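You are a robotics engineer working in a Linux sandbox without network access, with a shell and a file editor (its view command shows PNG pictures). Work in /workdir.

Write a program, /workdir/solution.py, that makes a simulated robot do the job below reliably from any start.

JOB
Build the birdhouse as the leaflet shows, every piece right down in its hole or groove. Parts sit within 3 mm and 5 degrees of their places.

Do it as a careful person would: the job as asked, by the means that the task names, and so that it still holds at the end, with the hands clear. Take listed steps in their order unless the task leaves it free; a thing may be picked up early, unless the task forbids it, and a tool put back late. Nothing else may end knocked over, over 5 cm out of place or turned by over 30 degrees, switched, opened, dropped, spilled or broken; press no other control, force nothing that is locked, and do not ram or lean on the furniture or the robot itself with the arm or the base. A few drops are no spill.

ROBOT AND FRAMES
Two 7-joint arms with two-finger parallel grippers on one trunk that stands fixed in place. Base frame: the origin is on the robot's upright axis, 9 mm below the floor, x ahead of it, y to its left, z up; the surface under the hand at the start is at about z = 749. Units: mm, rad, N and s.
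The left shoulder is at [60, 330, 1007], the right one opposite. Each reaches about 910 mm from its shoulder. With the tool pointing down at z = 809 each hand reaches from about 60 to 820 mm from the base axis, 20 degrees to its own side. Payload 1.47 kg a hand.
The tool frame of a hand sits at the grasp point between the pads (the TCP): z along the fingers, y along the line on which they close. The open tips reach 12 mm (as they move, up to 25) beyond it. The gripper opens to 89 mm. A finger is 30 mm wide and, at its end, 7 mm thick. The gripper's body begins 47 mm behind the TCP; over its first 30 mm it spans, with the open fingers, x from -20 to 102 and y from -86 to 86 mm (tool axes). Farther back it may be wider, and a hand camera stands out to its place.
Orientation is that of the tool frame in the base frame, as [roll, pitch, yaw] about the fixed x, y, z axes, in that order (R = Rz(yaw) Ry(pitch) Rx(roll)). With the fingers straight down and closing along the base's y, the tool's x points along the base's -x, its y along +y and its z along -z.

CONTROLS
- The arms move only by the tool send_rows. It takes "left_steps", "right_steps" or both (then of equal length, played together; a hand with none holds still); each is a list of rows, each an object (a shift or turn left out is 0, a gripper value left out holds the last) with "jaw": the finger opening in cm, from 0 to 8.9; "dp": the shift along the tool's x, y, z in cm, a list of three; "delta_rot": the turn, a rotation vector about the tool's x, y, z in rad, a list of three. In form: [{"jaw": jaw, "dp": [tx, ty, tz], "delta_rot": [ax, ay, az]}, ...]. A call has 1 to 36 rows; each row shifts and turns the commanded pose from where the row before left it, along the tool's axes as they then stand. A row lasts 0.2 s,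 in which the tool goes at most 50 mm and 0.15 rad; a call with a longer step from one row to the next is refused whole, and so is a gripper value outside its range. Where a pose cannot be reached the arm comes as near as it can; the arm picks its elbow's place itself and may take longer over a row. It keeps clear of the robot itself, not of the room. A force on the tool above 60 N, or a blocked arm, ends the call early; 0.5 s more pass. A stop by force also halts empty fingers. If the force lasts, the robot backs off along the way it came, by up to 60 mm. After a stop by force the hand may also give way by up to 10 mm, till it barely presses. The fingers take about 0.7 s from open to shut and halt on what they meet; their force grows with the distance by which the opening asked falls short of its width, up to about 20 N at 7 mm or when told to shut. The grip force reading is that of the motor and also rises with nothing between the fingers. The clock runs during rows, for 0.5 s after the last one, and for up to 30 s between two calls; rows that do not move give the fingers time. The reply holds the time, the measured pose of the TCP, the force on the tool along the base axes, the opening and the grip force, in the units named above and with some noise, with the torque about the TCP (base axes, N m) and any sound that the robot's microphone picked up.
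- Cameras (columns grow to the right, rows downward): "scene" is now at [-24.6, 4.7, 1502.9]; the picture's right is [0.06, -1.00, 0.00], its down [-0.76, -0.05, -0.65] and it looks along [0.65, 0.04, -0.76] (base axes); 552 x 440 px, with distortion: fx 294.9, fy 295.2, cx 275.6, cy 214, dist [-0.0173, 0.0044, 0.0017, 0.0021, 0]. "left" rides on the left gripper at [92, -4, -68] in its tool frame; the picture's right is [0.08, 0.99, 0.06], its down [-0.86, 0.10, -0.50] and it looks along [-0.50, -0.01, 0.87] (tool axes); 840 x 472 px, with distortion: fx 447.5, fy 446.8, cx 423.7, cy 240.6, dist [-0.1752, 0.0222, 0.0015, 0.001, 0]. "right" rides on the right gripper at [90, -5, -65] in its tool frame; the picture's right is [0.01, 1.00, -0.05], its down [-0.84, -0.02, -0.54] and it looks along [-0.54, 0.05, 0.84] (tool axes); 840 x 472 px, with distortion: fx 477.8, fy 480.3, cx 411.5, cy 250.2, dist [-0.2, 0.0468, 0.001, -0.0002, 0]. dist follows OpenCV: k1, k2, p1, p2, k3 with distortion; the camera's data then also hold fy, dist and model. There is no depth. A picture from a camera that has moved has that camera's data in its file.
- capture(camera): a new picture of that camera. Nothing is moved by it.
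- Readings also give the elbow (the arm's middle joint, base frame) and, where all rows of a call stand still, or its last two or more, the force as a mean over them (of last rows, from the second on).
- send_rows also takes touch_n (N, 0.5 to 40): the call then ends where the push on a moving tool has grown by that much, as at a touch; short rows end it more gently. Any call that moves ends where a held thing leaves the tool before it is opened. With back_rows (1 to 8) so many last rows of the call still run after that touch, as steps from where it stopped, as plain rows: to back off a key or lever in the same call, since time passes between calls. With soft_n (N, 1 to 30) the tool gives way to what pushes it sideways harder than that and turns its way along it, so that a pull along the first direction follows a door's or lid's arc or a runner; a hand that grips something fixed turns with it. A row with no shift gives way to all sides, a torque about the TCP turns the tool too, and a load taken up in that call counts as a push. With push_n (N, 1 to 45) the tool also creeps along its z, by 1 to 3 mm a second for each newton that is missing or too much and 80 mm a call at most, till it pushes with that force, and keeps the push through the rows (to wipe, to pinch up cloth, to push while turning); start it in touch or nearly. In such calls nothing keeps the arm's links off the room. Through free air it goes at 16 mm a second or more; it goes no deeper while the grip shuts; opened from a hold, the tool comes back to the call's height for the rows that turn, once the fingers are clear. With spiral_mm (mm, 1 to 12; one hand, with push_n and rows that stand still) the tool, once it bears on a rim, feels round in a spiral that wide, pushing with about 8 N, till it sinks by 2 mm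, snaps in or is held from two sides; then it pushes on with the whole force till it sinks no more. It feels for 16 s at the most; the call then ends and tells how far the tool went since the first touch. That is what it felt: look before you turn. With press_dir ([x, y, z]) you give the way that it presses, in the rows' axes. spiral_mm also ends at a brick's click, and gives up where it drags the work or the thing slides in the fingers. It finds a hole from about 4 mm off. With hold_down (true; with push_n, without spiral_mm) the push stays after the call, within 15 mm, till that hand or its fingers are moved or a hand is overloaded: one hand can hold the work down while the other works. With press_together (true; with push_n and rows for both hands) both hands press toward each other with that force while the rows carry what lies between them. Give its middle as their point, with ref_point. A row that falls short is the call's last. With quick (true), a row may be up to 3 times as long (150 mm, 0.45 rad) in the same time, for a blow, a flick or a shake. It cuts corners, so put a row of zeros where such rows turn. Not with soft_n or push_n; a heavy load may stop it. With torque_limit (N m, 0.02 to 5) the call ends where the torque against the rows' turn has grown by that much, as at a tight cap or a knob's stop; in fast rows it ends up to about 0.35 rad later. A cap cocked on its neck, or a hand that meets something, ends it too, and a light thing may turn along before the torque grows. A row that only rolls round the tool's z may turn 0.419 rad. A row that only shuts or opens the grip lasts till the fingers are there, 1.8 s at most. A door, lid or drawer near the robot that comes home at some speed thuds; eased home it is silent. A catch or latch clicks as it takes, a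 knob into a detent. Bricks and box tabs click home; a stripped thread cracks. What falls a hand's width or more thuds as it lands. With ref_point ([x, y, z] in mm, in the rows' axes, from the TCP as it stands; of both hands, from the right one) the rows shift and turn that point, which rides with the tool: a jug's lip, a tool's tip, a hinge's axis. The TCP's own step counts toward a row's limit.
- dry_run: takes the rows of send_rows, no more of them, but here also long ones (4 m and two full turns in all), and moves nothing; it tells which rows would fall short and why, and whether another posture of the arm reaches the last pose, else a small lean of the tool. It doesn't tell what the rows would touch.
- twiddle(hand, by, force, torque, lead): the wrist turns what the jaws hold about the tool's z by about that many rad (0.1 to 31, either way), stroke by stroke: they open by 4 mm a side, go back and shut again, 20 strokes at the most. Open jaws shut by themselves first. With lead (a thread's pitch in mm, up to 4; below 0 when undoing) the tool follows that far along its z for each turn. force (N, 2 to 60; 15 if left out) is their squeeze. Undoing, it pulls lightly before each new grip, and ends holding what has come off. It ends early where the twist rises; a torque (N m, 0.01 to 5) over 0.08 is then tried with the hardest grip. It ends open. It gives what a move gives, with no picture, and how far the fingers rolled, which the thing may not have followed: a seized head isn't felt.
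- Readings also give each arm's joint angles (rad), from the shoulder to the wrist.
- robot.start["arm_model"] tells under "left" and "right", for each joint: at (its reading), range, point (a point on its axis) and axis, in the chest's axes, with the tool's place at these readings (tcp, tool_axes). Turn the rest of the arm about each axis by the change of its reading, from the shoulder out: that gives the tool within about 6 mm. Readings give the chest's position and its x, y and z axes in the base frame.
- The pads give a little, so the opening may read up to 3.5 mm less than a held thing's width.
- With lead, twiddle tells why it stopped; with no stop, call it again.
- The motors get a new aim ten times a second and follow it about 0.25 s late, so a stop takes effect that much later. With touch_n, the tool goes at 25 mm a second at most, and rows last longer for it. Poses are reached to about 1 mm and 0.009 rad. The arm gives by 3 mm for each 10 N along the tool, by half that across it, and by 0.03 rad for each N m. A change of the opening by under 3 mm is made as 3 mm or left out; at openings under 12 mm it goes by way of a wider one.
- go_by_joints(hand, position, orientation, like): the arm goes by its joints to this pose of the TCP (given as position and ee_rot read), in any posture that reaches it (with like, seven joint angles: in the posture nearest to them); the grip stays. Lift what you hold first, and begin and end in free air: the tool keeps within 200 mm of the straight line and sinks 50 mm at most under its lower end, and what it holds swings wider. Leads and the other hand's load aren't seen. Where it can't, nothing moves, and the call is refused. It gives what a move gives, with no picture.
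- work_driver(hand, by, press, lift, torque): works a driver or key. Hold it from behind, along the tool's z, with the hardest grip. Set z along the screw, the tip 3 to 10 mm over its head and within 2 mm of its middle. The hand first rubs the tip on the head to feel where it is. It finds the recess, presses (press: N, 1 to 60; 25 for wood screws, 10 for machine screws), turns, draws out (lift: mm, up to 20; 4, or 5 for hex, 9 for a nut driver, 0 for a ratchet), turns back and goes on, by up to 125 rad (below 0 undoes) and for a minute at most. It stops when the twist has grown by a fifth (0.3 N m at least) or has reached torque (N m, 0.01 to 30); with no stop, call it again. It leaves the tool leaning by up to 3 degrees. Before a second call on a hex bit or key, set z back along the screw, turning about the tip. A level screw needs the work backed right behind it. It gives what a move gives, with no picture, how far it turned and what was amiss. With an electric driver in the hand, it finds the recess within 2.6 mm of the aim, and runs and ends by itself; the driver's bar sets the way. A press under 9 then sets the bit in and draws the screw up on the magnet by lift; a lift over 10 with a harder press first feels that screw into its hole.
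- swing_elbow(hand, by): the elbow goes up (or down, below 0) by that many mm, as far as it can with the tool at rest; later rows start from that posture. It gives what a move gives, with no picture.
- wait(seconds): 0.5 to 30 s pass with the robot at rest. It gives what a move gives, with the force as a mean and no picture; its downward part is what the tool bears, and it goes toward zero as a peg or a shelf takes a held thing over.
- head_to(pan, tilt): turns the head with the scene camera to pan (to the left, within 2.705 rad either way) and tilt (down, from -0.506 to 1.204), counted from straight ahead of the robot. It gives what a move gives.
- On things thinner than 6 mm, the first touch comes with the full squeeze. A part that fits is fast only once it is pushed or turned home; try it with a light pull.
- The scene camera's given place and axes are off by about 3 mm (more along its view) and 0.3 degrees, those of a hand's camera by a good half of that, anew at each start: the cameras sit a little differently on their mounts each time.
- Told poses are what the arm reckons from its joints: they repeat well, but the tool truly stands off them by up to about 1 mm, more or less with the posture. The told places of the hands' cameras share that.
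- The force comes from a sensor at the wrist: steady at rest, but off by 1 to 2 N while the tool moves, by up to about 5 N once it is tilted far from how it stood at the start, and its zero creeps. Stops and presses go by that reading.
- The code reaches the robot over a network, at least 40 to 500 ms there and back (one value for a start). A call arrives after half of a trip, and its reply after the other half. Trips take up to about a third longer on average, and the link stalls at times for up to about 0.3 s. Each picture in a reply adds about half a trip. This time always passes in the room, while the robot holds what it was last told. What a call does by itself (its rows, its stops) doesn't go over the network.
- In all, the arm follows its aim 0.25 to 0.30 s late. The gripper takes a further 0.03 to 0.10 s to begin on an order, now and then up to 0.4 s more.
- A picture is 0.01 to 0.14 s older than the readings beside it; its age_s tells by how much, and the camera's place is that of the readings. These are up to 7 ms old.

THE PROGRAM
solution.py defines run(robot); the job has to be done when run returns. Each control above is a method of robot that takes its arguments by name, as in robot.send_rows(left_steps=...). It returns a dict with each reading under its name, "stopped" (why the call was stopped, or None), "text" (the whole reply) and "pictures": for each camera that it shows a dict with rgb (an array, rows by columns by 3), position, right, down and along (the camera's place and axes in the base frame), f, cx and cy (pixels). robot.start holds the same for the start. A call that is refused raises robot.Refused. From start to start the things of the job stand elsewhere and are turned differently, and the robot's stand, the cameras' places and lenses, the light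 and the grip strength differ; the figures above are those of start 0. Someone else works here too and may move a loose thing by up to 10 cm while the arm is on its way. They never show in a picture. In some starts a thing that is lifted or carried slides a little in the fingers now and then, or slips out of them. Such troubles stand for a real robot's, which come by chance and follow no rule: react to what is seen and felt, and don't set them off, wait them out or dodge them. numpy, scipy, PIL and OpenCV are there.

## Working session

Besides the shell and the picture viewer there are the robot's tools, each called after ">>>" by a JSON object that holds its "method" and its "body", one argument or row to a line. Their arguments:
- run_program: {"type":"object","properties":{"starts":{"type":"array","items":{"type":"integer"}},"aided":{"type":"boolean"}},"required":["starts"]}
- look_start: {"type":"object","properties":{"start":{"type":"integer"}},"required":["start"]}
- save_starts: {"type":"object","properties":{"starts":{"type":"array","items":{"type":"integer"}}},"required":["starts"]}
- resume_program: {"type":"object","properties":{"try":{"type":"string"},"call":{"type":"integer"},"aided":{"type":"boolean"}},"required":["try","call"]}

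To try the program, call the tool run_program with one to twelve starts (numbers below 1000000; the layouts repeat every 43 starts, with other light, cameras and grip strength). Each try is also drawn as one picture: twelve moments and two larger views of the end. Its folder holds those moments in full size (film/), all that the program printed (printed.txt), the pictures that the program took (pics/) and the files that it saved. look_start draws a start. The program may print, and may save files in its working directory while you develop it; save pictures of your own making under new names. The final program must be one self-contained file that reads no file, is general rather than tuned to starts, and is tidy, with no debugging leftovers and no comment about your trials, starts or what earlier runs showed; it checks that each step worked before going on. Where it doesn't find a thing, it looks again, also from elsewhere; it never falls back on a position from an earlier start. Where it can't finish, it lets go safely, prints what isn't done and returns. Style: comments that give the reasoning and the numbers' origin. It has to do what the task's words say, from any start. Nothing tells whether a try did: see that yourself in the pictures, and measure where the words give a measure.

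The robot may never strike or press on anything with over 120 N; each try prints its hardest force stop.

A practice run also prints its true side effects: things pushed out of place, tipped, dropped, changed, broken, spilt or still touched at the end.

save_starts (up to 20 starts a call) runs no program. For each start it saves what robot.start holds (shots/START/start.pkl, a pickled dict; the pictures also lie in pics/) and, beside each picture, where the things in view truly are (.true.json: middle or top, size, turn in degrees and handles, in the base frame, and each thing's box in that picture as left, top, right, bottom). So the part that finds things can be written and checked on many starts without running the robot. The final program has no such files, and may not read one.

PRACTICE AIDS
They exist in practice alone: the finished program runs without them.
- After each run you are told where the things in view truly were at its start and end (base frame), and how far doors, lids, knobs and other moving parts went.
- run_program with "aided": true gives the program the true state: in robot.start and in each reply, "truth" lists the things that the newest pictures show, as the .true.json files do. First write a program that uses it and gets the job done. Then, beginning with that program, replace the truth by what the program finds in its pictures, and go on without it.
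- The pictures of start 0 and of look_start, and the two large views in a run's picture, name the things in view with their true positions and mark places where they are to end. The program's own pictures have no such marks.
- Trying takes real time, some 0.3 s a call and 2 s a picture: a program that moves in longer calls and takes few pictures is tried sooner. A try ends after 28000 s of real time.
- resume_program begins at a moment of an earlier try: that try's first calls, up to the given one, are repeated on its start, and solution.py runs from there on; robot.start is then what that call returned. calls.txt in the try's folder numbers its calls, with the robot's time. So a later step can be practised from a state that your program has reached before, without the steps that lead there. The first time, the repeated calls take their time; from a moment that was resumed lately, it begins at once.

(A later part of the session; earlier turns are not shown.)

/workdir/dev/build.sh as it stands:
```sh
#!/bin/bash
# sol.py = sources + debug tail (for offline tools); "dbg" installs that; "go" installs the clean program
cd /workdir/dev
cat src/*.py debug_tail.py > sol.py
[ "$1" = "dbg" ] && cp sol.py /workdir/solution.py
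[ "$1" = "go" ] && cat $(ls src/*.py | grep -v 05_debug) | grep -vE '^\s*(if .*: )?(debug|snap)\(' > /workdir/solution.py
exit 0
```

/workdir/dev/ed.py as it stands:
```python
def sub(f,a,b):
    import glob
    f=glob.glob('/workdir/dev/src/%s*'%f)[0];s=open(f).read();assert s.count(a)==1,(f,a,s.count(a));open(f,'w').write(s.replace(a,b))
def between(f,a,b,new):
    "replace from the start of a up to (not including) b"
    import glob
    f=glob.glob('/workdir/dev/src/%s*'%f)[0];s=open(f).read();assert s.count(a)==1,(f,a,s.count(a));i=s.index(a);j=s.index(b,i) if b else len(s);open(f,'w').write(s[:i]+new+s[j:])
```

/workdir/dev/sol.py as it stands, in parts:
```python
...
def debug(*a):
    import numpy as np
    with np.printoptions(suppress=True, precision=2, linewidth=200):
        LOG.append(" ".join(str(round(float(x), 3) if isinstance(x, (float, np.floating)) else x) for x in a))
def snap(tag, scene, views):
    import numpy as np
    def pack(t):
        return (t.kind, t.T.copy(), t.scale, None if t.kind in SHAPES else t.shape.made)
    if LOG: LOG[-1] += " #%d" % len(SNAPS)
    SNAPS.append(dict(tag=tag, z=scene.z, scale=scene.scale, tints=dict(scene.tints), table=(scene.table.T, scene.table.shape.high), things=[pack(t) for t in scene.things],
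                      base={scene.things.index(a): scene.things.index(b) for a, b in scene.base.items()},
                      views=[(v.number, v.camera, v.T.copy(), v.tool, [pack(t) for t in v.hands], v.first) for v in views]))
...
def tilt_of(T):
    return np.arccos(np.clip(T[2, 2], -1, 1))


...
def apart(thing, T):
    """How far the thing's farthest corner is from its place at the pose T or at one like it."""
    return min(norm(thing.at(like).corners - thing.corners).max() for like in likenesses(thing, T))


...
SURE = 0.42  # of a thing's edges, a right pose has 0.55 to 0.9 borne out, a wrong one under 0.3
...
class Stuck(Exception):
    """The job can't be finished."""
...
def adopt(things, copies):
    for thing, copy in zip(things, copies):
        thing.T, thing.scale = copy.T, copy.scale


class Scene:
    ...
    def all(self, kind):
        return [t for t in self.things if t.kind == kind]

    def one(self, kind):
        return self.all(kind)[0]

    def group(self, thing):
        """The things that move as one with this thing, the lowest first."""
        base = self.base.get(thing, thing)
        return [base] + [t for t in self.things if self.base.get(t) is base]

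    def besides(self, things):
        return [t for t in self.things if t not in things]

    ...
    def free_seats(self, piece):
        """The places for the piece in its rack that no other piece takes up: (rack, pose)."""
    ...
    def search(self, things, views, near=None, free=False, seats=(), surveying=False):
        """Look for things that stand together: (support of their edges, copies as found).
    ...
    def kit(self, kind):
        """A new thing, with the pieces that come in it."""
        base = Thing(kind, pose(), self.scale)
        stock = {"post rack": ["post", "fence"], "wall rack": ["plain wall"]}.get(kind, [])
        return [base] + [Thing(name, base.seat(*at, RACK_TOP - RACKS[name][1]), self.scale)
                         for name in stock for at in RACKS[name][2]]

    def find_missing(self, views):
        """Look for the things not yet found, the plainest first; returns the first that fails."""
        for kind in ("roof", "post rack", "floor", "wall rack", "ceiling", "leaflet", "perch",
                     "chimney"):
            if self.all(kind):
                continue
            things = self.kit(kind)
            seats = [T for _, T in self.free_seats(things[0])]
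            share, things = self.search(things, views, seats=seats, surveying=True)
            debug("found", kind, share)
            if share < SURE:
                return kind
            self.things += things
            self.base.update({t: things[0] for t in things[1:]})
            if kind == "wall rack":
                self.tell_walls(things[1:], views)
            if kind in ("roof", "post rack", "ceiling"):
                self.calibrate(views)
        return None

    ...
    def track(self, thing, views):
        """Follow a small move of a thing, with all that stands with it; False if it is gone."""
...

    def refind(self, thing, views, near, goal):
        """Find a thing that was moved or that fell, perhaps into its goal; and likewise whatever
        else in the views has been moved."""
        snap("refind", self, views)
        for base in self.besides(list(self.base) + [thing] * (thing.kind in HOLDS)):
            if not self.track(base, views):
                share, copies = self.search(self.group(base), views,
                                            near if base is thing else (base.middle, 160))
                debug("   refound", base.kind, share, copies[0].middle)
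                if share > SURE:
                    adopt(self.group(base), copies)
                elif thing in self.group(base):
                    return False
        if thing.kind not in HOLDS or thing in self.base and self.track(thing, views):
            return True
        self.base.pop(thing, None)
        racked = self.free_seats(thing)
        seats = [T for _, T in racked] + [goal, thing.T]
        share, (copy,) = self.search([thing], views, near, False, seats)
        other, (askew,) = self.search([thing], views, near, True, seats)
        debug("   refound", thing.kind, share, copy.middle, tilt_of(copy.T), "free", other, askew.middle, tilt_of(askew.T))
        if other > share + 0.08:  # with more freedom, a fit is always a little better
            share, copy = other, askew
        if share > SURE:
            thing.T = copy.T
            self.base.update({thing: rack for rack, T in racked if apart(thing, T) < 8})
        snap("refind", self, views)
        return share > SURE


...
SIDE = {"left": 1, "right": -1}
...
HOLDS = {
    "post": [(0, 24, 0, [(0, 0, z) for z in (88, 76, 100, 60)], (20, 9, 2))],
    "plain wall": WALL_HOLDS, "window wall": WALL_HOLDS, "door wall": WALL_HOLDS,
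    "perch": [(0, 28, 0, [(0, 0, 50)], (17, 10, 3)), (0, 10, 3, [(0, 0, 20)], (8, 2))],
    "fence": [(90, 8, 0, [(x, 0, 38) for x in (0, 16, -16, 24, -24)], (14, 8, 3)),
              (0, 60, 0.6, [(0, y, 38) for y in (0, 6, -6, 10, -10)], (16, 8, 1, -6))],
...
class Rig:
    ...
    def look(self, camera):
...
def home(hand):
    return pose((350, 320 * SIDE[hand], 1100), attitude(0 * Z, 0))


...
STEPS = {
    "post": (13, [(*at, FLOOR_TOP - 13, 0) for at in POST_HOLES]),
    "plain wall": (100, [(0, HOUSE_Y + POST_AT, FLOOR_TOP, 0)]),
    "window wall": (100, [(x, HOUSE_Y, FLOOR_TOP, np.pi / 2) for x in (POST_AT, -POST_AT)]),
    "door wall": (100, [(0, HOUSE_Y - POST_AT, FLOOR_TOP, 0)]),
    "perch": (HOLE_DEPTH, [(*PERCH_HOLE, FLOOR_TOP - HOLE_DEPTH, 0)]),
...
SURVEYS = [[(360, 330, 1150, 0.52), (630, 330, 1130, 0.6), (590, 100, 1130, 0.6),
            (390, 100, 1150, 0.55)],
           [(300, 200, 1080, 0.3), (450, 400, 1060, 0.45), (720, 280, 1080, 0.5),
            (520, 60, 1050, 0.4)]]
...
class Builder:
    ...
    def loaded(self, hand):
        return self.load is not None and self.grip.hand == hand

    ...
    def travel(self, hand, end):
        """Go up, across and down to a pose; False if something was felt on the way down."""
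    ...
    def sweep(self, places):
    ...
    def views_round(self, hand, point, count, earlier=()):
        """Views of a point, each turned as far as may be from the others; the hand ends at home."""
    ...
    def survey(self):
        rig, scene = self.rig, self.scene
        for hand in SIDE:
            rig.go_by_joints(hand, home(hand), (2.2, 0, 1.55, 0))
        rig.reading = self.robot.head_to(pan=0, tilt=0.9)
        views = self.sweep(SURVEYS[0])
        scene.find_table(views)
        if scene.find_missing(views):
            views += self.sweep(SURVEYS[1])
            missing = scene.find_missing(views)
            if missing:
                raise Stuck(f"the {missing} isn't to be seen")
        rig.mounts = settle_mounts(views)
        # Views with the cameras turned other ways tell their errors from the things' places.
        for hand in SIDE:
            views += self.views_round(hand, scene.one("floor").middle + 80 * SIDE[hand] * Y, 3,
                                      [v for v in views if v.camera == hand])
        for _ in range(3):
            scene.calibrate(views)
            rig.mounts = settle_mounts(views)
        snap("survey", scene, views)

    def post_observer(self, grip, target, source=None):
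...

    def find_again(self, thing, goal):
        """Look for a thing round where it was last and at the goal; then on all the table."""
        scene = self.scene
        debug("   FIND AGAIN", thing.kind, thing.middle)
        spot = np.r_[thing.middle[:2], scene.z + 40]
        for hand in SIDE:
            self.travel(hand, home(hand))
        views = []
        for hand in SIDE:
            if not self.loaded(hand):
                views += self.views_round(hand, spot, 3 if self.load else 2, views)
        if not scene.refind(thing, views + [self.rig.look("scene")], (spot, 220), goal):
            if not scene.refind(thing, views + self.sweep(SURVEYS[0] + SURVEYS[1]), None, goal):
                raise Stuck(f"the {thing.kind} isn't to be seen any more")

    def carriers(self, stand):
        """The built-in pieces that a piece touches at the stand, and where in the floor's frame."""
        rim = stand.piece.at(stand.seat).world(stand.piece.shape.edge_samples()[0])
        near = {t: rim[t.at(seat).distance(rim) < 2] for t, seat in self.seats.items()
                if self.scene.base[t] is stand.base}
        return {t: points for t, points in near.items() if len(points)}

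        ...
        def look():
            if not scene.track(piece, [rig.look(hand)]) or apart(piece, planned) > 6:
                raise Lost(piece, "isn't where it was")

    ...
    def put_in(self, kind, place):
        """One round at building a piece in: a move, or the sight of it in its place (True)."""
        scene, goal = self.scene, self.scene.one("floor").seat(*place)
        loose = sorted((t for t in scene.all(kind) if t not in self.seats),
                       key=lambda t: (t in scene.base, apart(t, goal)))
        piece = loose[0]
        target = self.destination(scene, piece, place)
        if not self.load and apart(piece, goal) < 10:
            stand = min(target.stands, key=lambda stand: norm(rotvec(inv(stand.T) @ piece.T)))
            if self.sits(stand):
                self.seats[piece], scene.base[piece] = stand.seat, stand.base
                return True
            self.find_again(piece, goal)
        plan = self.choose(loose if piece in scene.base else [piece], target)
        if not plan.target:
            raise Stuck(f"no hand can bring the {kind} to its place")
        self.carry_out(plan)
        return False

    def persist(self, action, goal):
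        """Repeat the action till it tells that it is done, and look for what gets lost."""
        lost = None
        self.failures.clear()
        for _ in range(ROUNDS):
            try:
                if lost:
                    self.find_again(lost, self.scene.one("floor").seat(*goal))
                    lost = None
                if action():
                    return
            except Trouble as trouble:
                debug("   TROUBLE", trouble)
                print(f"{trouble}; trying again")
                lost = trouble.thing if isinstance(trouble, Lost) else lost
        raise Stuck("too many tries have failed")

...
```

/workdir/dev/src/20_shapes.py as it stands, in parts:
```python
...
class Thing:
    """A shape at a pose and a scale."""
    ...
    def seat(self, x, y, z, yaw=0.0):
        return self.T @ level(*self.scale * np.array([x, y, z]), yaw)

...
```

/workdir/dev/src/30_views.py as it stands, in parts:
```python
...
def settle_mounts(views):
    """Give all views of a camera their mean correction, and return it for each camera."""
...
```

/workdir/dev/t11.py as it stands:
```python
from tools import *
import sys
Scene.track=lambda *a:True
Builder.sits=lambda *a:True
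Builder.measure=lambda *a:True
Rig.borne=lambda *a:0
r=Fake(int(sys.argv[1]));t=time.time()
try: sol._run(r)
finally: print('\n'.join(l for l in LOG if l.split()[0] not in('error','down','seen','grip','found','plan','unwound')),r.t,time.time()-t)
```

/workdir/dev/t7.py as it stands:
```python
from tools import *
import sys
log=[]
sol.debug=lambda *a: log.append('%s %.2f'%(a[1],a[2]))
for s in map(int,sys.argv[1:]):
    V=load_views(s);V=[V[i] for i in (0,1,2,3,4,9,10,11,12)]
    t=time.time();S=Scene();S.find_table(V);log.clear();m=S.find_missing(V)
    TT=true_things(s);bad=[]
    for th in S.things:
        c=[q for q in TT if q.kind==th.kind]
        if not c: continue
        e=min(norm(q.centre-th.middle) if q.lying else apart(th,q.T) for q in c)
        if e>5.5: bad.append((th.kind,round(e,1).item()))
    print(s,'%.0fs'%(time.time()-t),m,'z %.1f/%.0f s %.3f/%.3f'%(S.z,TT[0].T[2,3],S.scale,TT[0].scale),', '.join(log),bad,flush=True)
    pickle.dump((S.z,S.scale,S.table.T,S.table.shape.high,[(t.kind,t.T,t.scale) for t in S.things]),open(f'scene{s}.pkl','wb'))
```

View /workdir/dev/a.png

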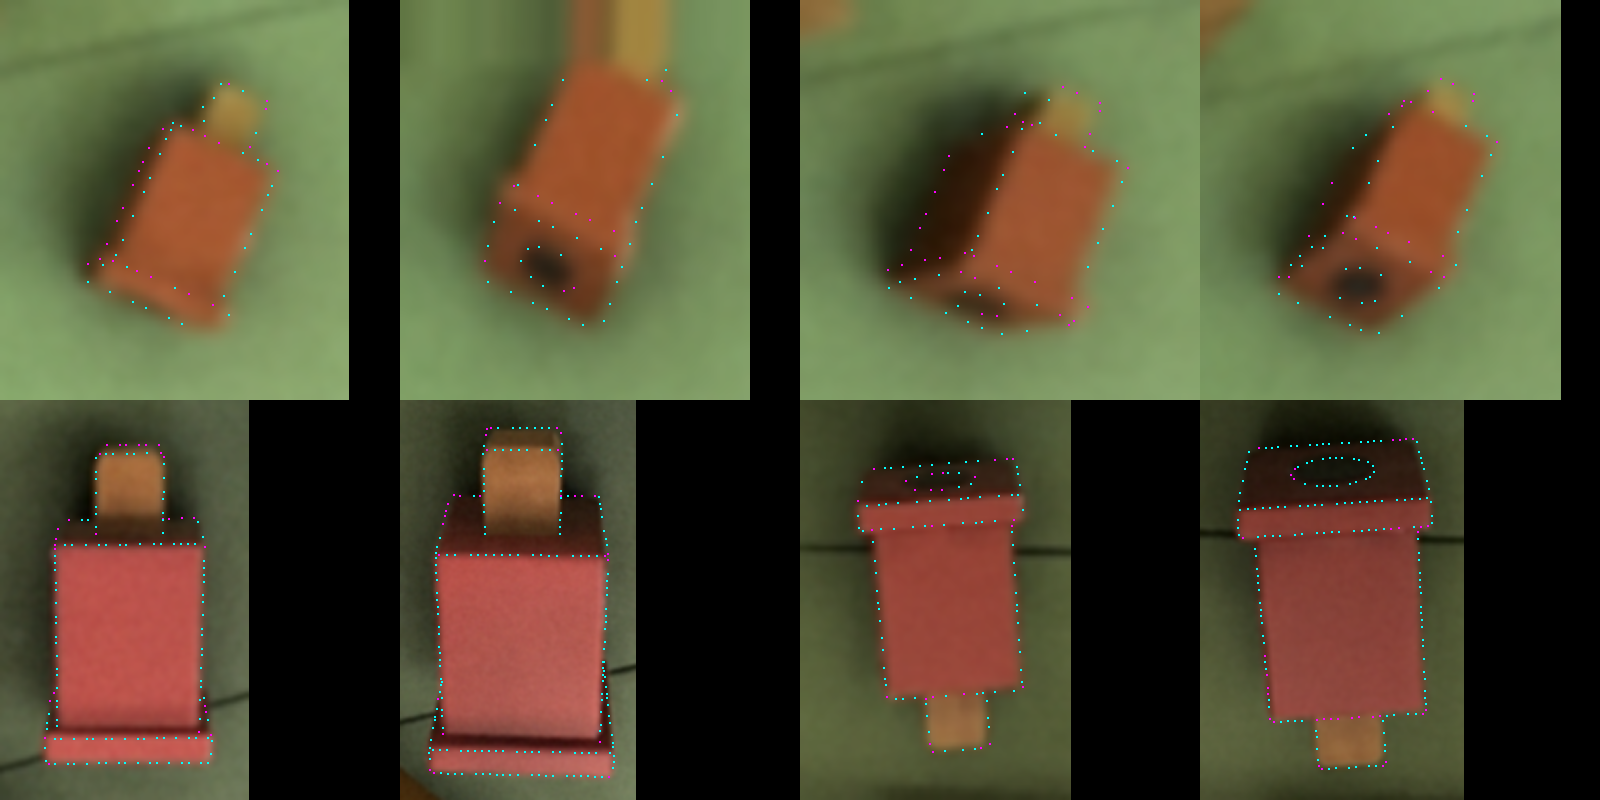

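```bash
cd /workdir/dev; python - <<'E'
from ed import *
between('50','        for kind in ("roof", "post rack", "floor"','            debug("found"','''        for kind in ("roof", "post rack", "floor", "wall rack", "ceiling", "leaflet"):
            if self.all(kind):
                continue
            share, things = self.search(self.kit(kind), views, surveying=True)
''')
between('50','    def refind(',None,'''    def locate(self, thing, views, near, goal):
        """Look for a thing that may have been moved or have fallen, even into its goal, and for
        whatever else in the views has moved. Returns whether it is found, and where it seems to be."""
        snap("refind", self, views)
        for base in self.besides(list(self.base) + [thing] * (thing.kind in HOLDS)):
            if not self.track(base, views):
                share, copies = self.search(self.group(base), views,
                                            near if base is thing else (base.middle, 160))
                debug("   refound", base.kind, share, copies[0].middle)
                if share > SURE:
                    adopt(self.group(base), copies)
                elif thing in self.group(base):
                    return False, copies[0].middle
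        if thing.kind not in HOLDS or thing in self.base and self.track(thing, views):
            return True, thing.middle
        self.base.pop(thing, None)
        racked = self.free_seats(thing)
        seats = [T for _, T in racked] + [goal, thing.T]
        share, (copy,) = self.search([thing], views, near, False, seats)
        other, (askew,) = self.search([thing], views, near, True, seats)
        debug("   refound", thing.kind, share, copy.middle, tilt_of(copy.T), "free", other, askew.middle, tilt_of(askew.T))
        if other > share + 0.08:  # with more freedom, a fit is always a little better
            share, copy = other, askew
        if share > SURE:
            thing.T = copy.T
            self.base.update({thing: rack for rack, T in racked if apart(thing, T) < 8})
        snap("refind", self, views)
        return share > SURE, copy.middle


''')
between('80','        if scene.find_missing(views):','        # Views with the cameras','''        if scene.find_missing(views):
            rig.mounts = settle_mounts(views)
            views += self.sweep(SURVEYS[1])
            missing = scene.find_missing(views)
            if missing:
                raise Stuck(f"the {missing} isn't to be seen")
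        rig.mounts = settle_mounts(views)
''')
sub('80','''        snap("survey", scene, views)
''','''        for kind in ("perch", "chimney"):  # these may be in their rack, or anywhere else
            goal = scene.one("floor").seat(*STEPS[kind][1][0])
            piece = Thing(kind, goal, scene.scale)
            self.find(piece, goal, views)
            scene.things.append(piece)
        snap("survey", scene, views)
''')
between('80','    def find_again(','    def carriers','''    def find(self, thing, goal, views=None):
        """Look for a thing in the views, or round where it was last; then on all the table; and
        each time more closely where it seems to be."""
        debug("   FIND", thing.kind, thing.middle)
        spot = thing.middle
        for closely in (views is None, True, False, True):
            spot = np.r_[spot[:2], self.scene.z + 40]
            if views is None:
                views = []
                for hand in SIDE:
                    self.travel(hand, home(hand))
                for hand in SIDE:
                    if closely and not self.loaded(hand):
                        views += self.views_round(hand, spot, 3 if self.load else 2, views)
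                views += [self.rig.look("scene")] if closely else self.sweep(sum(SURVEYS, []))
            found, spot = self.scene.locate(thing, views, (spot, 220) if closely else None, goal)
            if found:
                return
            views = None
        raise Stuck(f"the {thing.kind} isn't to be seen")

''')
sub('80','self.find_again(piece, goal)','self.find(piece, goal)')
sub('80','self.find_again(lost,','self.find(lost,')
E
./build.sh dbg; (python t11.py 1 2>&1 | tail -3) & python t7.py 2 5 9 2>&1 | cut -c1-250; wait
```

```text
2 26s None z 740.2/739 s 0.940/0.941 roof 0.66, post rack 0.64, floor 0.78, wall rack 0.69, ceiling 0.72, leaflet 0.77 []
5 25s None z 746.1/749 s 0.937/0.937 roof 0.61, post rack 0.68, floor 0.80, wall rack 0.62, ceiling 0.70, leaflet 0.70 []
9 25s None z 746.3/744 s 1.035/1.038 roof 0.62, post rack 0.65, floor 0.74, wall rack 0.66, ceiling 0.74, leaflet 0.85 []
roof (0, 26)
chimney (0, 26)
DONE 624.0000000000017 118.37596440315247
```

>>> {"method": "run_program", "body": {
  "starts": [10,11,12,13,14,15,16,17,18,20,30,32],
  "aided": true
}}

```text
start 10: the program ran to its end; ended at 305 s after 129 calls; force stops 0; side effects: none; picture: runs/015_start10/film.png
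truly, at the start (base frame, mm): birdhouse floor middle [548.0, 10.0, 757.0], turned -78.0 degrees; grooved corner post middle [611.0, 201.0, 822.0], turned -88.0 degrees; grooved corner post middle [608.0, 271.0, 822.0], turned -88.0 degrees; grooved corner post middle [605.0, 341.0, 822.0], turned -88.0 degrees; grooved corner post middle [602.0, 411.0, 822.0], turned -88.0 degrees; pink door wall middle [725.0, -289.0, 809.0], turned -83.0 degrees; cream window wall middle [741.0, -424.0, 809.0], turned -83.0 degrees; green plain wall middle [630.0, -300.0, 809.0], turned -83.0 degrees; cream window wall middle [646.0, -435.0, 809.0], turned -83.0 degrees; picket fence middle [701.0, 214.0, 785.0], turned -88.0 degrees; picket fence middle [693.0, 405.0, 785.0], turned -88.0 degrees; yellow perch middle [496.0, -154.0, 776.0], turned 170.0 degrees; pine ceiling board middle [452.0, -299.0, 763.0], turned 134.0 degrees; blue roof middle [455.0, 228.0, 793.0], turned 102.0 degrees; red chimney middle [604.0, -136.0, 770.0], turned -44.0 degrees; post block middle [654.0, 308.0, 759.0], turned 92.0 degrees
truly, at the end (base frame, mm): birdhouse floor middle [548.0, 10.0, 757.0], turned -78.0 degrees; grooved corner post middle [644.0, -30.0, 820.0], turned 11.0 degrees; grooved corner post middle [545.0, 307.0, 759.0], turned -52.0 degrees; grooved corner post middle [605.0, 341.0, 822.0], turned -88.0 degrees; grooved corner post middle [602.0, 411.0, 822.0], turned -88.0 degrees; pink door wall middle [725.0, -289.0, 809.0], turned -83.0 degrees; cream window wall middle [741.0, -424.0, 809.0], turned -83.0 degrees; green plain wall middle [630.0, -300.0, 809.0], turned -83.0 degrees; cream window wall middle [646.0, -435.0, 809.0], turned -83.0 degrees; picket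 fence middle [701.0, 214.0, 785.0], turned -88.0 degrees; picket fence middle [693.0, 405.0, 785.0], turned -88.0 degrees; yellow perch middle [496.0, -154.0, 776.0], turned 170.0 degrees; pine ceiling board middle [452.0, -299.0, 763.0], turned 134.0 degrees; blue roof middle [454.0, 228.0, 793.0], turned 102.0 degrees; red chimney middle [604.0, -136.0, 770.0], turned -44.0 degrees
the post slipped out of the fingers; trying again
Stopped, as no hand can bring the post to its place. Not built in: post, plain wall, window wall, door wall, perch, fence, ceiling, roof, chimney.
cpu 132 pics 32 calls 129

start 11: the program ran to its end; ended at 1059 s after 543 calls; force stops 0; side effects: none; picture: runs/015_start11/film.png
truly, at the start (base frame, mm): birdhouse floor middle [559.0, -138.0, 749.0], turned 27.0 degrees; grooved corner post middle [681.0, -365.0, 807.0], turned 87.0 degrees; grooved corner post middle [678.0, -429.0, 807.0], turned 87.0 degrees; grooved corner post middle [675.0, -493.0, 807.0], turned 87.0 degrees; pink door wall middle [717.0, 242.0, 795.0], turned -123.0 degrees; cream window wall middle [649.0, 139.0, 795.0], turned -123.0 degrees; green plain wall middle [790.0, 195.0, 795.0], turned 57.0 degrees; cream window wall middle [722.0, 91.0, 795.0], turned 57.0 degrees; picket fence middle [598.0, -370.0, 773.0], turned 87.0 degrees; picket fence middle [590.0, -544.0, 773.0], turned 87.0 degrees; yellow perch middle [763.0, -75.0, 765.0], turned -33.0 degrees; pine ceiling board middle [477.0, -464.0, 754.0], turned 0.0 degrees; blue roof middle [526.0, 184.0, 781.0], turned -13.0 degrees; red chimney middle [785.0, -480.0, 760.0], turned 13.0 degrees; wall block middle [720.0, 167.0, 750.0], turned -123.0 degrees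; post block middle [633.0, -459.0, 750.0], turned -93.0 degrees
truly, at the end (base frame, mm): birdhouse floor middle [560.0, -138.0, 749.0], turned 27.0 degrees; grooved corner post middle [526.0, -187.0, 805.0], turned 117.0 degrees; grooved corner post middle [620.0, -139.0, 805.0], turned -153.0 degrees; grooved corner post middle [572.0, -44.0, 805.0], turned -153.0 degrees; grooved corner post middle [477.0, -92.0, 805.0], turned 117.0 degrees; cream window wall middle [595.0, -91.0, 807.0], turned 117.0 degrees; green plain wall middle [525.0, -68.0, 807.0], turned 28.0 degrees; cream window wall middle [501.0, -141.0, 807.0], turned -63.0 degrees; picket fence middle [641.0, -191.0, 772.0], turned 27.0 degrees; picket fence middle [555.0, -235.0, 772.0], turned 27.0 degrees; pine ceiling board middle [549.0, -115.0, 872.0], turned 27.0 degrees; blue roof middle [549.0, -116.0, 907.0], turned -153.0 degrees; red chimney middle [550.0, -116.0, 960.0], turned 27.0 degrees
the ceiling slipped out of the fingers; trying again
The birdhouse is built.
cpu 170 pics 162 calls 543

start 12: the program did not end by itself; ended at 119 s after 52 calls; force stops 0; side effects: none; picture: runs/015_start12/film.png
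truly, at the start (base frame, mm): birdhouse floor middle [445.0, 98.0, 754.0], turned 117.0 degrees; grooved corner post middle [633.0, 458.0, 813.0], turned 81.0 degrees; grooved corner post middle [622.0, 393.0, 813.0], turned 81.0 degrees; grooved corner post middle [612.0, 329.0, 813.0], turned 81.0 degrees; grooved corner post middle [601.0, 264.0, 813.0], turned 81.0 degrees; pink door wall middle [441.0, -296.0, 801.0], turned 76.0 degrees; cream window wall middle [471.0, -173.0, 801.0], turned 76.0 degrees; green plain wall middle [527.0, -317.0, 801.0], turned 76.0 degrees; cream window wall middle [557.0, -194.0, 801.0], turned 76.0 degrees; picket fence middle [549.0, 463.0, 779.0], turned 81.0 degrees; picket fence middle [520.0, 287.0, 779.0], turned 81.0 degrees; yellow perch middle [633.0, 41.0, 770.0], turned -38.0 degrees; pine ceiling board middle [351.0, -163.0, 759.0], turned -86.0 degrees; blue roof middle [347.0, 434.0, 786.0], turned -132.0 degrees; red chimney middle [651.0, -253.0, 765.0], turned 50.0 degrees; wall block middle [499.0, -245.0, 755.0], turned -104.0 degrees
truly, at the end (base frame, mm): birdhouse floor middle [445.0, 98.0, 754.0], turned 117.0 degrees; grooved corner post middle [633.0, 458.0, 813.0], turned 81.0 degrees; grooved corner post middle [622.0, 393.0, 813.0], turned 81.0 degrees; grooved corner post middle [612.0, 329.0, 813.0], turned 81.0 degrees; grooved corner post middle [601.0, 264.0, 813.0], turned 81.0 degrees; pink door wall middle [441.0, -296.0, 801.0], turned 76.0 degrees; cream window wall middle [471.0, -173.0, 801.0], turned 76.0 degrees; green plain wall middle [527.0, -317.0, 801.0], turned 76.0 degrees; cream window wall middle [557.0, -194.0, 801.0], turned 76.0 degrees; picket fence middle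 [549.0, 463.0, 779.0], turned 81.0 degrees; picket fence middle [520.0, 287.0, 779.0], turned 81.0 degrees; yellow perch middle [633.0, 41.0, 770.0], turned -38.0 degrees; pine ceiling board middle [351.0, -163.0, 759.0], turned -86.0 degrees; blue roof middle [347.0, 434.0, 786.0], turned -132.0 degrees; red chimney middle [651.0, -253.0, 765.0], turned 50.0 degrees; wall block middle [499.0, -245.0, 755.0], turned -104.0 degrees

start 13: the program ran to its end; ended at 880 s after 529 calls; force stops 0; side effects: none; picture: runs/015_start13/film.png
truly, at the start (base frame, mm): birdhouse floor middle [409.0, 2.0, 752.0], turned 158.0 degrees; grooved corner post middle [640.0, -85.0, 817.0], turned 91.0 degrees; grooved corner post middle [641.0, -155.0, 817.0], turned 91.0 degrees; grooved corner post middle [641.0, -226.0, 817.0], turned 91.0 degrees; grooved corner post middle [642.0, -297.0, 817.0], turned 91.0 degrees; pink door wall middle [670.0, 391.0, 804.0], turned 94.0 degrees; cream window wall middle [680.0, 254.0, 804.0], turned 94.0 degrees; green plain wall middle [574.0, 384.0, 804.0], turned -86.0 degrees; cream window wall middle [583.0, 247.0, 804.0], turned -86.0 degrees; picket fence middle [549.0, -95.0, 779.0], turned 91.0 degrees; picket fence middle [551.0, -288.0, 779.0], turned 91.0 degrees; yellow perch middle [333.0, -363.0, 770.0], turned 180.0 degrees; pine ceiling board middle [408.0, -243.0, 758.0], turned 86.0 degrees; blue roof middle [422.0, 281.0, 787.0], turned 86.0 degrees; red chimney middle [615.0, -471.0, 764.0], turned 169.0 degrees; post block middle [593.0, -191.0, 753.0], turned -89.0 degrees
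truly, at the end (base frame, mm): birdhouse floor middle [410.0, 0.0, 752.0], turned 159.0 degrees; grooved corner post middle [324.0, -61.0, 815.0], turned 69.0 degrees; grooved corner post middle [434.0, -103.0, 815.0], turned 69.0 degrees; grooved corner post middle [367.0, 50.0, 815.0], turned 71.0 degrees; green plain wall middle [379.0, -82.0, 817.0], turned 159.0 degrees; cream window wall middle [345.0, -6.0, 817.0], turned -111.0 degrees; picket fence middle [395.0, 106.0, 777.0], turned 159.0 degrees; yellow perch middle [435.0, 62.0, 779.0], turned -99.0 degrees; pine ceiling board middle [400.0, -27.0, 889.0], turned 159.0 degrees; blue roof middle [401.0, -28.0, 928.0], turned -21.0 degrees; red chimney middle [401.0, -27.0, 986.0], turned -110.0 degrees; post block middle [593.0, -191.0, 753.0], turned -89.0 degrees; wall block middle [627.0, 319.0, 753.0], turned -86.0 degrees
The birdhouse is built.
cpu 167 pics 159 calls 529

start 14: the program ran to its end; ended at 1160 s after 576 calls; force stops 0; side effects: none; picture: runs/015_start14/film.png
truly, at the start (base frame, mm): birdhouse floor middle [513.0, -114.0, 752.0], turned -175.0 degrees; grooved corner post middle [479.0, 91.0, 809.0], turned -92.0 degrees; grooved corner post middle [482.0, 153.0, 809.0], turned -94.0 degrees; grooved corner post middle [485.0, 216.0, 809.0], turned -92.0 degrees; grooved corner post middle [487.0, 278.0, 809.0], turned -92.0 degrees; pink door wall middle [631.0, -278.0, 797.0], turned -85.0 degrees; cream window wall middle [558.0, -407.0, 797.0], turned 95.0 degrees; green plain wall middle [546.0, -286.0, 797.0], turned 95.0 degrees; cream window wall middle [642.0, -399.0, 797.0], turned -85.0 degrees; picket fence middle [560.0,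 96.0, 776.0], turned -92.0 degrees; picket fence middle [567.0, 266.0, 776.0], turned -92.0 degrees; yellow perch middle [696.0, -396.0, 768.0], turned -157.0 degrees; pine ceiling board middle [388.0, -436.0, 757.0], turned -80.0 degrees; blue roof middle [330.0, 238.0, 783.0], turned 176.0 degrees; red chimney middle [552.0, -520.0, 763.0], turned -4.0 degrees; wall block middle [594.0, -343.0, 753.0], turned 95.0 degrees
truly, at the end (base frame, mm): birdhouse floor middle [514.0, -114.0, 752.0], turned -175.0 degrees; grooved corner post middle [470.0, -195.0, 807.0], turned -175.0 degrees; grooved corner post middle [459.0, -91.0, 807.0], turned -85.0 degrees; grooved corner post middle [563.0, -82.0, 807.0], turned -85.0 degrees; pink door wall middle [512.0, -86.0, 809.0], turned 5.0 degrees; cream window wall middle [465.0, -143.0, 809.0], turned -84.0 degrees; picket fence middle [459.0, -37.0, 774.0], turned 5.0 degrees; picket fence middle [553.0, -28.0, 774.0], turned 5.0 degrees; yellow perch middle [509.0, -56.0, 775.0], turned -67.0 degrees; pine ceiling board middle [517.0, -139.0, 872.0], turned -85.0 degrees; blue roof middle [518.0, -139.0, 907.0], turned -175.0 degrees; red chimney middle [518.0, -139.0, 958.0], turned 95.0 degrees; post block middle [526.0, 183.0, 753.0], turned 88.0 degrees; wall block middle [594.0, -343.0, 753.0], turned 95.0 degrees
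the post slipped out of the fingers; trying again
the right arm didn't get where it was sent; trying again
The birdhouse is built.
cpu 181 pics 162 calls 576

start 15: the program ran to its end; ended at 930 s after 517 calls; force stops 0; side effects: none; picture: runs/015_start15/film.png
truly, at the start (base frame, mm): birdhouse floor middle [467.0, 18.0, 748.0], turned 163.0 degrees; grooved corner post middle [713.0, -229.0, 805.0], turned 68.0 degrees; grooved corner post middle [689.0, -287.0, 805.0], turned 68.0 degrees; grooved corner post middle [666.0, -345.0, 805.0], turned 68.0 degrees; grooved corner post middle [642.0, -403.0, 805.0], turned 68.0 degrees; pink door wall middle [464.0, 325.0, 794.0], turned -77.0 degrees; cream window wall middle [520.0, 463.0, 794.0], turned 103.0 degrees; green plain wall middle [547.0, 344.0, 794.0], turned 103.0 degrees; cream window wall middle [436.0, 444.0, 794.0], turned -77.0 degrees; picket fence middle [635.0, -206.0, 772.0], turned 68.0 degrees; picket fence middle [570.0, -364.0, 772.0], turned 68.0 degrees; yellow perch middle [437.0, -164.0, 764.0], turned 28.0 degrees; pine ceiling board middle [446.0, -364.0, 753.0], turned -14.0 degrees; blue roof middle [678.0, 292.0, 779.0], turned 5.0 degrees; red chimney middle [683.0, -438.0, 759.0], turned -106.0 degrees; post block middle [638.0, -300.0, 749.0], turned -112.0 degrees
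truly, at the end (base frame, mm): birdhouse floor middle [470.0, 19.0, 748.0], turned 163.0 degrees; grooved corner post middle [397.0, -39.0, 803.0], turned 73.0 degrees; grooved corner post middle [429.0, 62.0, 803.0], turned 163.0 degrees; cream window wall middle [413.0, 11.0, 805.0], turned -108.0 degrees; green plain wall middle [447.0, -54.0, 805.0], turned 163.0 degrees; picket fence middle [540.0, 85.0, 770.0], turned 163.0 degrees; picket fence middle [449.0, 113.0, 770.0], turned 163.0 degrees; yellow perch middle [488.0, 76.0, 772.0], turned 129.0 degrees; pine ceiling board middle [464.0, -4.0, 869.0], turned 73.0 degrees; blue roof middle [463.0, -5.0, 904.0], turned -17.0 degrees; red chimney middle [464.0, -5.0, 956.0], turned -18.0 degrees; wall block middle [492.0, 394.0, 749.0], turned 103.0 degrees
The birdhouse is built.
cpu 158 pics 155 calls 517

start 16: the program ran to its end; ended at 71 s after 49 calls; force stops 0; side effects: none; picture: runs/015_start16/film.png
truly, at the start (base frame, mm): birdhouse floor middle [457.0, 135.0, 742.0], turned -94.0 degrees; grooved corner post middle [561.0, -24.0, 806.0], turned 95.0 degrees; grooved corner post middle [567.0, -93.0, 806.0], turned 95.0 degrees; grooved corner post middle [573.0, -163.0, 806.0], turned 95.0 degrees; grooved corner post middle [580.0, -232.0, 806.0], turned 95.0 degrees; pink door wall middle [481.0, 465.0, 793.0], turned -97.0 degrees; cream window wall middle [575.0, 454.0, 793.0], turned -97.0 degrees; green plain wall middle [465.0, 331.0, 793.0], turned 83.0 degrees; cream window wall middle [559.0, 320.0, 793.0], turned 83.0 degrees; picket fence middle [472.0, -41.0, 769.0], turned 95.0 degrees; picket fence middle [489.0, -231.0, 769.0], turned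 95.0 degrees; yellow perch middle [505.0, -309.0, 760.0], turned -115.0 degrees; pine ceiling board middle [348.0, -107.0, 748.0], turned -83.0 degrees; blue roof middle [326.0, 427.0, 777.0], turned 25.0 degrees; red chimney middle [641.0, -75.0, 754.0], turned -76.0 degrees; post block middle [523.0, -132.0, 743.0], turned -85.0 degrees
truly, at the end (base frame, mm): birdhouse floor middle [457.0, 135.0, 742.0], turned -94.0 degrees; grooved corner post middle [561.0, -24.0, 806.0], turned 95.0 degrees; grooved corner post middle [567.0, -93.0, 806.0], turned 95.0 degrees; grooved corner post middle [573.0, -163.0, 806.0], turned 95.0 degrees; grooved corner post middle [580.0, -232.0, 806.0], turned 95.0 degrees; pink door wall middle [481.0, 465.0, 793.0], turned -97.0 degrees; cream window wall middle [575.0, 454.0, 793.0], turned -97.0 degrees; green plain wall middle [465.0, 331.0, 793.0], turned 83.0 degrees; cream window wall middle [559.0, 320.0, 793.0], turned 83.0 degrees; picket fence middle [472.0, -41.0, 769.0], turned 95.0 degrees; picket fence middle [489.0, -231.0, 769.0], turned 95.0 degrees; yellow perch middle [505.0, -309.0, 760.0], turned -115.0 degrees; pine ceiling board middle [348.0, -107.0, 748.0], turned -83.0 degrees; blue roof middle [326.0, 427.0, 777.0], turned 25.0 degrees; red chimney middle [641.0, -75.0, 754.0], turned -76.0 degrees; wall block middle [520.0, 393.0, 743.0], turned -97.0 degrees
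Stopped, as the roof isn't to be seen. Not built in: post, plain wall, window wall, door wall, perch, fence, ceiling, roof, chimney.
cpu 11 pics 18 calls 49

start 17: the program ran to its end; ended at 1200 s after 580 calls; force stops 0; side effects: none; picture: runs/015_start17/film.png
truly, at the start (base frame, mm): birdhouse floor middle [503.0, 149.0, 743.0], turned 145.0 degrees; grooved corner post middle [680.0, -65.0, 804.0], turned 84.0 degrees; grooved corner post middle [673.0, -131.0, 804.0], turned 84.0 degrees; grooved corner post middle [666.0, -197.0, 804.0], turned -93.0 degrees; grooved corner post middle [659.0, -262.0, 804.0], turned 84.0 degrees; pink door wall middle [584.0, 413.0, 792.0], turned 85.0 degrees; cream window wall middle [684.0, 534.0, 792.0], turned -95.0 degrees; green plain wall middle [594.0, 541.0, 792.0], turned -95.0 degrees; cream window wall middle [673.0, 406.0, 792.0], turned 85.0 degrees; picket fence middle [594.0, -65.0, 769.0], turned 84.0 degrees; picket fence middle [575.0, -244.0, 769.0], turned 84.0 degrees; yellow perch middle [792.0, -207.0, 760.0], turned 173.0 degrees; pine ceiling board middle [434.0, -214.0, 749.0], turned 17.0 degrees; blue roof middle [431.0, 403.0, 776.0], turned 141.0 degrees; red chimney middle [519.0, -58.0, 755.0], turned -127.0 degrees; wall block middle [634.0, 474.0, 744.0], turned -95.0 degrees
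truly, at the end (base frame, mm): birdhouse floor middle [503.0, 149.0, 743.0], turned 146.0 degrees; grooved corner post middle [474.0, 204.0, 802.0], turned 55.0 degrees; grooved corner post middle [412.0, 113.0, 802.0], turned -124.0 degrees; grooved corner post middle [503.0, 51.0, 802.0], turned 145.0 degrees; green plain wall middle [458.0, 82.0, 804.0], turned 147.0 degrees; cream window wall middle [443.0, 158.0, 804.0], turned 56.0 degrees; picket fence middle [512.0, 249.0, 767.0], turned 146.0 degrees; picket fence middle [594.0, 192.0, 767.0], turned -35.0 degrees; pine ceiling board middle [489.0, 128.0, 871.0], turned 56.0 degrees; blue roof middle [490.0, 128.0, 907.0], turned 146.0 degrees; red chimney middle [490.0, 128.0, 962.0], turned -124.0 degrees
the ceiling isn't where it was; trying again
The birdhouse is built.
cpu 177 pics 170 calls 580

start 18: the program ran to its end; ended at 989 s after 539 calls; force stops 0; side effects: none; picture: runs/015_start18/film.png
truly, at the start (base frame, mm): birdhouse floor middle [525.0, 33.0, 744.0], turned 171.0 degrees; grooved corner post middle [556.0, -162.0, 804.0], turned 91.0 degrees; grooved corner post middle [557.0, -227.0, 804.0], turned 3.0 degrees; grooved corner post middle [558.0, -292.0, 804.0], turned 94.0 degrees; grooved corner post middle [560.0, -357.0, 804.0], turned 91.0 degrees; pink door wall middle [664.0, 336.0, 792.0], turned -112.0 degrees; cream window wall middle [616.0, 218.0, 792.0], turned 68.0 degrees; green plain wall middle [581.0, 369.0, 792.0], turned 68.0 degrees; cream window wall middle [534.0, 252.0, 792.0], turned -112.0 degrees; picket fence middle [472.0, -172.0, 769.0], turned 91.0 degrees; picket fence middle [476.0, -349.0, 769.0], turned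 91.0 degrees; yellow perch middle [365.0, 50.0, 761.0], turned 44.0 degrees; pine ceiling board middle [336.0, -240.0, 750.0], turned -98.0 degrees; blue roof middle [396.0, 370.0, 777.0], turned -95.0 degrees; red chimney middle [434.0, -352.0, 755.0], turned -102.0 degrees; post block middle [514.0, -260.0, 745.0], turned -89.0 degrees
truly, at the end (base frame, mm): birdhouse floor middle [526.0, 33.0, 744.0], turned 171.0 degrees; grooved corner post middle [461.0, -38.0, 802.0], turned -9.0 degrees; grooved corner post middle [584.0, 53.0, 802.0], turned 83.0 degrees; grooved corner post middle [477.0, 70.0, 802.0], turned -98.0 degrees; pink door wall middle [530.0, 61.0, 804.0], turned 171.0 degrees; cream window wall middle [469.0, 16.0, 804.0], turned 82.0 degrees; picket fence middle [491.0, 125.0, 767.0], turned 172.0 degrees; picket fence middle [588.0, 111.0, 767.0], turned 172.0 degrees; yellow perch middle [536.0, 94.0, 769.0], turned 22.0 degrees; pine ceiling board middle [523.0, 8.0, 870.0], turned -98.0 degrees; blue roof middle [524.0, 8.0, 906.0], turned 172.0 degrees; red chimney middle [525.0, 7.0, 960.0], turned -98.0 degrees; post block middle [513.0, -260.0, 745.0], turned -89.0 degrees; wall block middle [599.0, 294.0, 745.0], turned -112.0 degrees
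the left arm didn't get where it was sent; trying again
The birdhouse is built.
cpu 167 pics 157 calls 539

start 20: the program ran to its end; ended at 832 s after 514 calls; force stops 0; side effects: none; picture: runs/015_start20/film.png
truly, at the start (base frame, mm): birdhouse floor middle [477.0, -2.0, 751.0], turned 69.0 degrees; grooved corner post middle [619.0, -218.0, 814.0], turned 89.0 degrees; grooved corner post middle [617.0, -288.0, 814.0], turned 89.0 degrees; grooved corner post middle [616.0, -357.0, 814.0], turned 89.0 degrees; grooved corner post middle [614.0, -426.0, 814.0], turned 89.0 degrees; pink door wall middle [537.0, 216.0, 801.0], turned 84.0 degrees; cream window wall middle [553.0, 350.0, 801.0], turned 84.0 degrees; green plain wall middle [631.0, 206.0, 801.0], turned 84.0 degrees; cream window wall middle [647.0, 339.0, 801.0], turned 84.0 degrees; picket fence middle [529.0, -226.0, 777.0], turned 89.0 degrees; picket fence middle [525.0, -415.0, 777.0], turned 89.0 degrees; yellow perch middle [447.0, -141.0, 768.0], turned -93.0 degrees; pine ceiling board middle [384.0, -298.0, 756.0], turned -97.0 degrees; blue roof middle [371.0, 265.0, 785.0], turned -153.0 degrees; red chimney middle [696.0, -335.0, 763.0], turned -68.0 degrees; post block middle [569.0, -321.0, 752.0], turned -91.0 degrees
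truly, at the end (base frame, mm): birdhouse floor middle [477.0, -2.0, 751.0], turned 69.0 degrees; grooved corner post middle [418.0, 83.0, 812.0], turned 69.0 degrees; grooved corner post middle [378.0, -25.0, 812.0], turned -111.0 degrees; green plain wall middle [398.0, 28.0, 814.0], turned 70.0 degrees; cream window wall middle [432.0, -46.0, 814.0], turned -21.0 degrees; picket fence middle [545.0, -83.0, 775.0], turned 69.0 degrees; pine ceiling board middle [453.0, 9.0, 885.0], turned -21.0 degrees; blue roof middle [454.0, 9.0, 923.0], turned -111.0 degrees; red chimney middle [454.0, 10.0, 980.0], turned -21.0 degrees; post block middle [569.0, -321.0, 752.0], turned -91.0 degrees; wall block middle [592.0, 278.0, 752.0], turned -96.0 degrees
The birdhouse is built.
cpu 165 pics 155 calls 514

start 30: the program ran to its end; ended at 965 s after 554 calls; force stops 0; side effects: none; picture: runs/015_start30/film.png
truly, at the start (base frame, mm): birdhouse floor middle [495.0, 64.0, 759.0], turned -6.0 degrees; grooved corner post middle [566.0, 279.0, 824.0], turned -81.0 degrees; grooved corner post middle [555.0, 349.0, 824.0], turned -81.0 degrees; grooved corner post middle [545.0, 419.0, 824.0], turned -81.0 degrees; grooved corner post middle [534.0, 489.0, 824.0], turned 97.0 degrees; pink door wall middle [758.0, -146.0, 811.0], turned -75.0 degrees; cream window wall middle [795.0, -279.0, 811.0], turned -75.0 degrees; green plain wall middle [702.0, -305.0, 811.0], turned -75.0 degrees; cream window wall middle [665.0, -172.0, 811.0], turned -75.0 degrees; picket fence middle [654.0, 302.0, 786.0], turned -81.0 degrees; picket fence middle [626.0, 493.0, 786.0], turned -81.0 degrees; yellow perch middle [465.0, -139.0, 777.0],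 turned -134.0 degrees; pine ceiling board middle [514.0, -247.0, 765.0], turned -174.0 degrees; blue roof middle [380.0, 310.0, 794.0], turned -78.0 degrees; red chimney middle [667.0, -415.0, 759.0], turned 156.0 degrees; wall block middle [730.0, -225.0, 760.0], turned 105.0 degrees
truly, at the end (base frame, mm): birdhouse floor middle [495.0, 64.0, 759.0], turned -6.0 degrees; grooved corner post middle [563.0, 144.0, 821.0], turned -6.0 degrees; grooved corner post middle [433.0, 39.0, 821.0], turned 176.0 degrees; grooved corner post middle [445.0, 157.0, 821.0], turned -6.0 degrees; pink door wall middle [493.0, 33.0, 823.0], turned -7.0 degrees; cream window wall middle [438.0, 98.0, 823.0], turned 84.0 degrees; green plain wall middle [504.0, 150.0, 823.0], turned -6.0 degrees; picket fence middle [433.0, -24.0, 784.0], turned -6.0 degrees; picket fence middle [539.0, -35.0, 784.0], turned 174.0 degrees; yellow perch middle [488.0, -3.0, 786.0], turned -148.0 degrees; pine ceiling board middle [499.0, 93.0, 896.0], turned -96.0 degrees; blue roof middle [500.0, 93.0, 935.0], turned 174.0 degrees; red chimney middle [500.0, 94.0, 993.0], turned -7.0 degrees; post block middle [597.0, 391.0, 760.0], turned 99.0 degrees
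The birdhouse is built.
cpu 162 pics 157 calls 554

start 32: the program ran to its end; ended at 947 s after 515 calls; force stops 0; side effects: none; picture: runs/015_start32/film.png
truly, at the start (base frame, mm): birdhouse floor middle [579.0, -49.0, 744.0], turned 84.0 degrees; grooved corner post middle [667.0, -207.0, 804.0], turned -89.0 degrees; grooved corner post middle [668.0, -273.0, 804.0], turned 91.0 degrees; grooved corner post middle [669.0, -339.0, 804.0], turned 91.0 degrees; grooved corner post middle [670.0, -405.0, 804.0], turned 91.0 degrees; pink door wall middle [703.0, 180.0, 792.0], turned 91.0 degrees; cream window wall middle [793.0, 182.0, 792.0], turned 91.0 degrees; green plain wall middle [701.0, 309.0, 792.0], turned -89.0 degrees; cream window wall middle [791.0, 310.0, 792.0], turned -89.0 degrees; picket fence middle [581.0, -217.0, 769.0], turned 91.0 degrees; picket fence middle [584.0, -398.0, 769.0], turned 91.0 degrees; yellow perch middle [367.0, -415.0, 761.0], turned -55.0 degrees; pine ceiling board middle [444.0, -316.0, 749.0], turned -93.0 degrees; blue roof middle [551.0, 159.0, 777.0], turned 178.0 degrees; red chimney middle [441.0, -165.0, 755.0], turned -168.0 degrees; post block middle [623.0, -307.0, 745.0], turned -89.0 degrees
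truly, at the end (base frame, mm): birdhouse floor middle [579.0, -49.0, 744.0], turned 84.0 degrees; grooved corner post middle [504.0, 14.0, 802.0], turned 173.0 degrees; grooved corner post middle [492.0, -96.0, 802.0], turned 173.0 degrees; cream window wall middle [548.0, -102.0, 804.0], turned 174.0 degrees; green plain wall middle [499.0, -41.0, 804.0], turned -96.0 degrees; picket fence middle [661.0, -108.0, 767.0], turned 84.0 degrees; picket fence middle [672.0, -8.0, 767.0], turned 84.0 degrees; yellow perch middle [641.0, -56.0, 769.0], turned -5.0 degrees; pine ceiling board middle [554.0, -47.0, 872.0], turned -96.0 degrees; blue roof middle [555.0, -46.0, 908.0], turned 84.0 degrees; red chimney middle [555.0, -47.0, 963.0], turned -96.0 degrees; post block middle [623.0, -307.0, 745.0], turned -89.0 degrees
The birdhouse is built.
cpu 158 pics 155 calls 515
```

```bash
cd /workdir/runs; ls 015_start12; tail -5 015_start12/calls.txt | cut -c1-200; cat 015_start12/printed.txt | tail -5; echo; cat 015_start16/log.txt; for s in 10 11 13 14 15 17 18 20 30 32; do echo "-- $s"; grep -E "TROUBLE|FELT|MISSED|SLID|TOUCHED|refound|lacks|vantage|travel off|dry|REFUSED|stopped|MOVED|HEARD" 015_start$s/log.txt | grep -vE "refound (perch|chimney) 0.[5-9]" | cut -c1-230; done
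```

```text
calls.txt
film
film.png
pics
printed.txt
solution.py
48 107.9 s dry_run
49 113.8 s send_rows
50 114.6 s send_rows
51 114.7 s capture
52 118.7 s send_rows

found roof 0.305
found roof 0.306
GAVE UP the roof isn't to be seen
-- 10
   HEARD ['heard: thud']
   stopped stopped in row 12 (left hand): the held thing left the tool; the commanded pose is now the measured one
   TROUBLE the post slipped out of the fingers
   refound post 0.721 [544.95 306.09 759.28] 1.571 free 0.713 [544.95 306.1  759.3 ] 1.57 #35
-- 11
   in fingers 0.529 0.755 SLID
   HEARD ['heard: thud']
   stopped stopped in row 7 (right hand): the held thing left the tool; the commanded pose is now the measured one
   TROUBLE the ceiling slipped out of the fingers
   refound ceiling 0.701 [ 479.08 -466.79  754.56] 0.0 free 0.767 [ 479.12 -466.81  731.47] 3.138 #93
   no vantage
-- 13
   FELT [ 3.03 -1.83 -3.02] None
   travel off left [-3.57  0.55  2.06] [-0.    0.    0.01] [435.82  23.59 994.95] [0.379, 0.026, 0.311, 1.936, -0.007, 1.182, 0.311]
   FELT [-0.52 -2.55  0.26] stopped in row 3 (right hand): it sank and bears again, or is held from two sides; the commanded pose is now the measured one
-- 14
   no vantage
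   HEARD ['heard: thud']
   stopped stopped in row 13 (right hand): the held thing left the tool; the commanded pose is now the measured one
   TROUBLE the post slipped out of the fingers
   route lacks 1.15
   refound post 0.557 [477.17 -76.08 798.75] 0.0 free 0.694 [477.08 -76.05 818.89] 0.001 #29
   no vantage
   in fingers 0.489 0.53 SLID
   route lacks 17.049
   travel off right [-44.27  27.16  -0.6 ] [-0.   -0.    0.18] [328.82 237.9  979.  ] [0.641, 0.496, 0.564, 1.415, -0.269, 1.306, -0.113]
REFUSED go_by_joints it found no way there; nothing moved
   TROUBLE the right arm didn't get where it was sent
-- 15
-- 17
   in fingers 0.469 0.719 SLID
   no vantage
   no vantage
   no vantage
   TROUBLE the ceiling isn't where it was
   refound ceiling 0.688 [ 398.84 -119.18  748.16] 0.0 free 0.749 [ 398.87 -119.19  724.26] 3.139 #98
-- 18
   stopped stopped in row 13 (right hand): the held thing left the tool; the commanded pose is now the measured one
   TOUCHED at [567.9 -54.1 878.6] for [567.06 -53.2  862.86]
   in fingers 0.518 0.664 SLID
   in fingers 0.536 0.592 SLID
   in fingers 0.371 0.588 SLID
   in fingers 0.613 0.69 SLID
   in fingers 0.429 0.47 SLID
   route lacks 59.33
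   travel off left [-42.67   3.25   0.4 ] [ 0.02  0.02 -0.29] [ 335.71 -240.51  987.8 ] [0.915, 0.41, 0.222, 1.459, -0.099, 1.253, -0.278]
   TROUBLE the left arm didn't get where it was sent
   vantage refused 11.945
   vantage refused 13.274
   vantage refused 12.546
   vantage refused 12.376
   vantage refused 12.376
   vantage refused 12.376
   vantage refused 12.376
   vantage refused 12.376
   vantage refused 12.376
   vantage refused 12.376
   no vantage
   route lacks 12.376
-- 20
-- 30
   refound chimney 0.422 [ 668.78 -414.39  759.91] 1.509 free 0.421 [ 668.79 -414.45  759.93] 1.512 #16 #17
   FELT [0.97 5.06 0.05] stopped in row 3 (left hand): it sank and bears again, or is held from two sides; the commanded pose is now the measured one
-- 32
```

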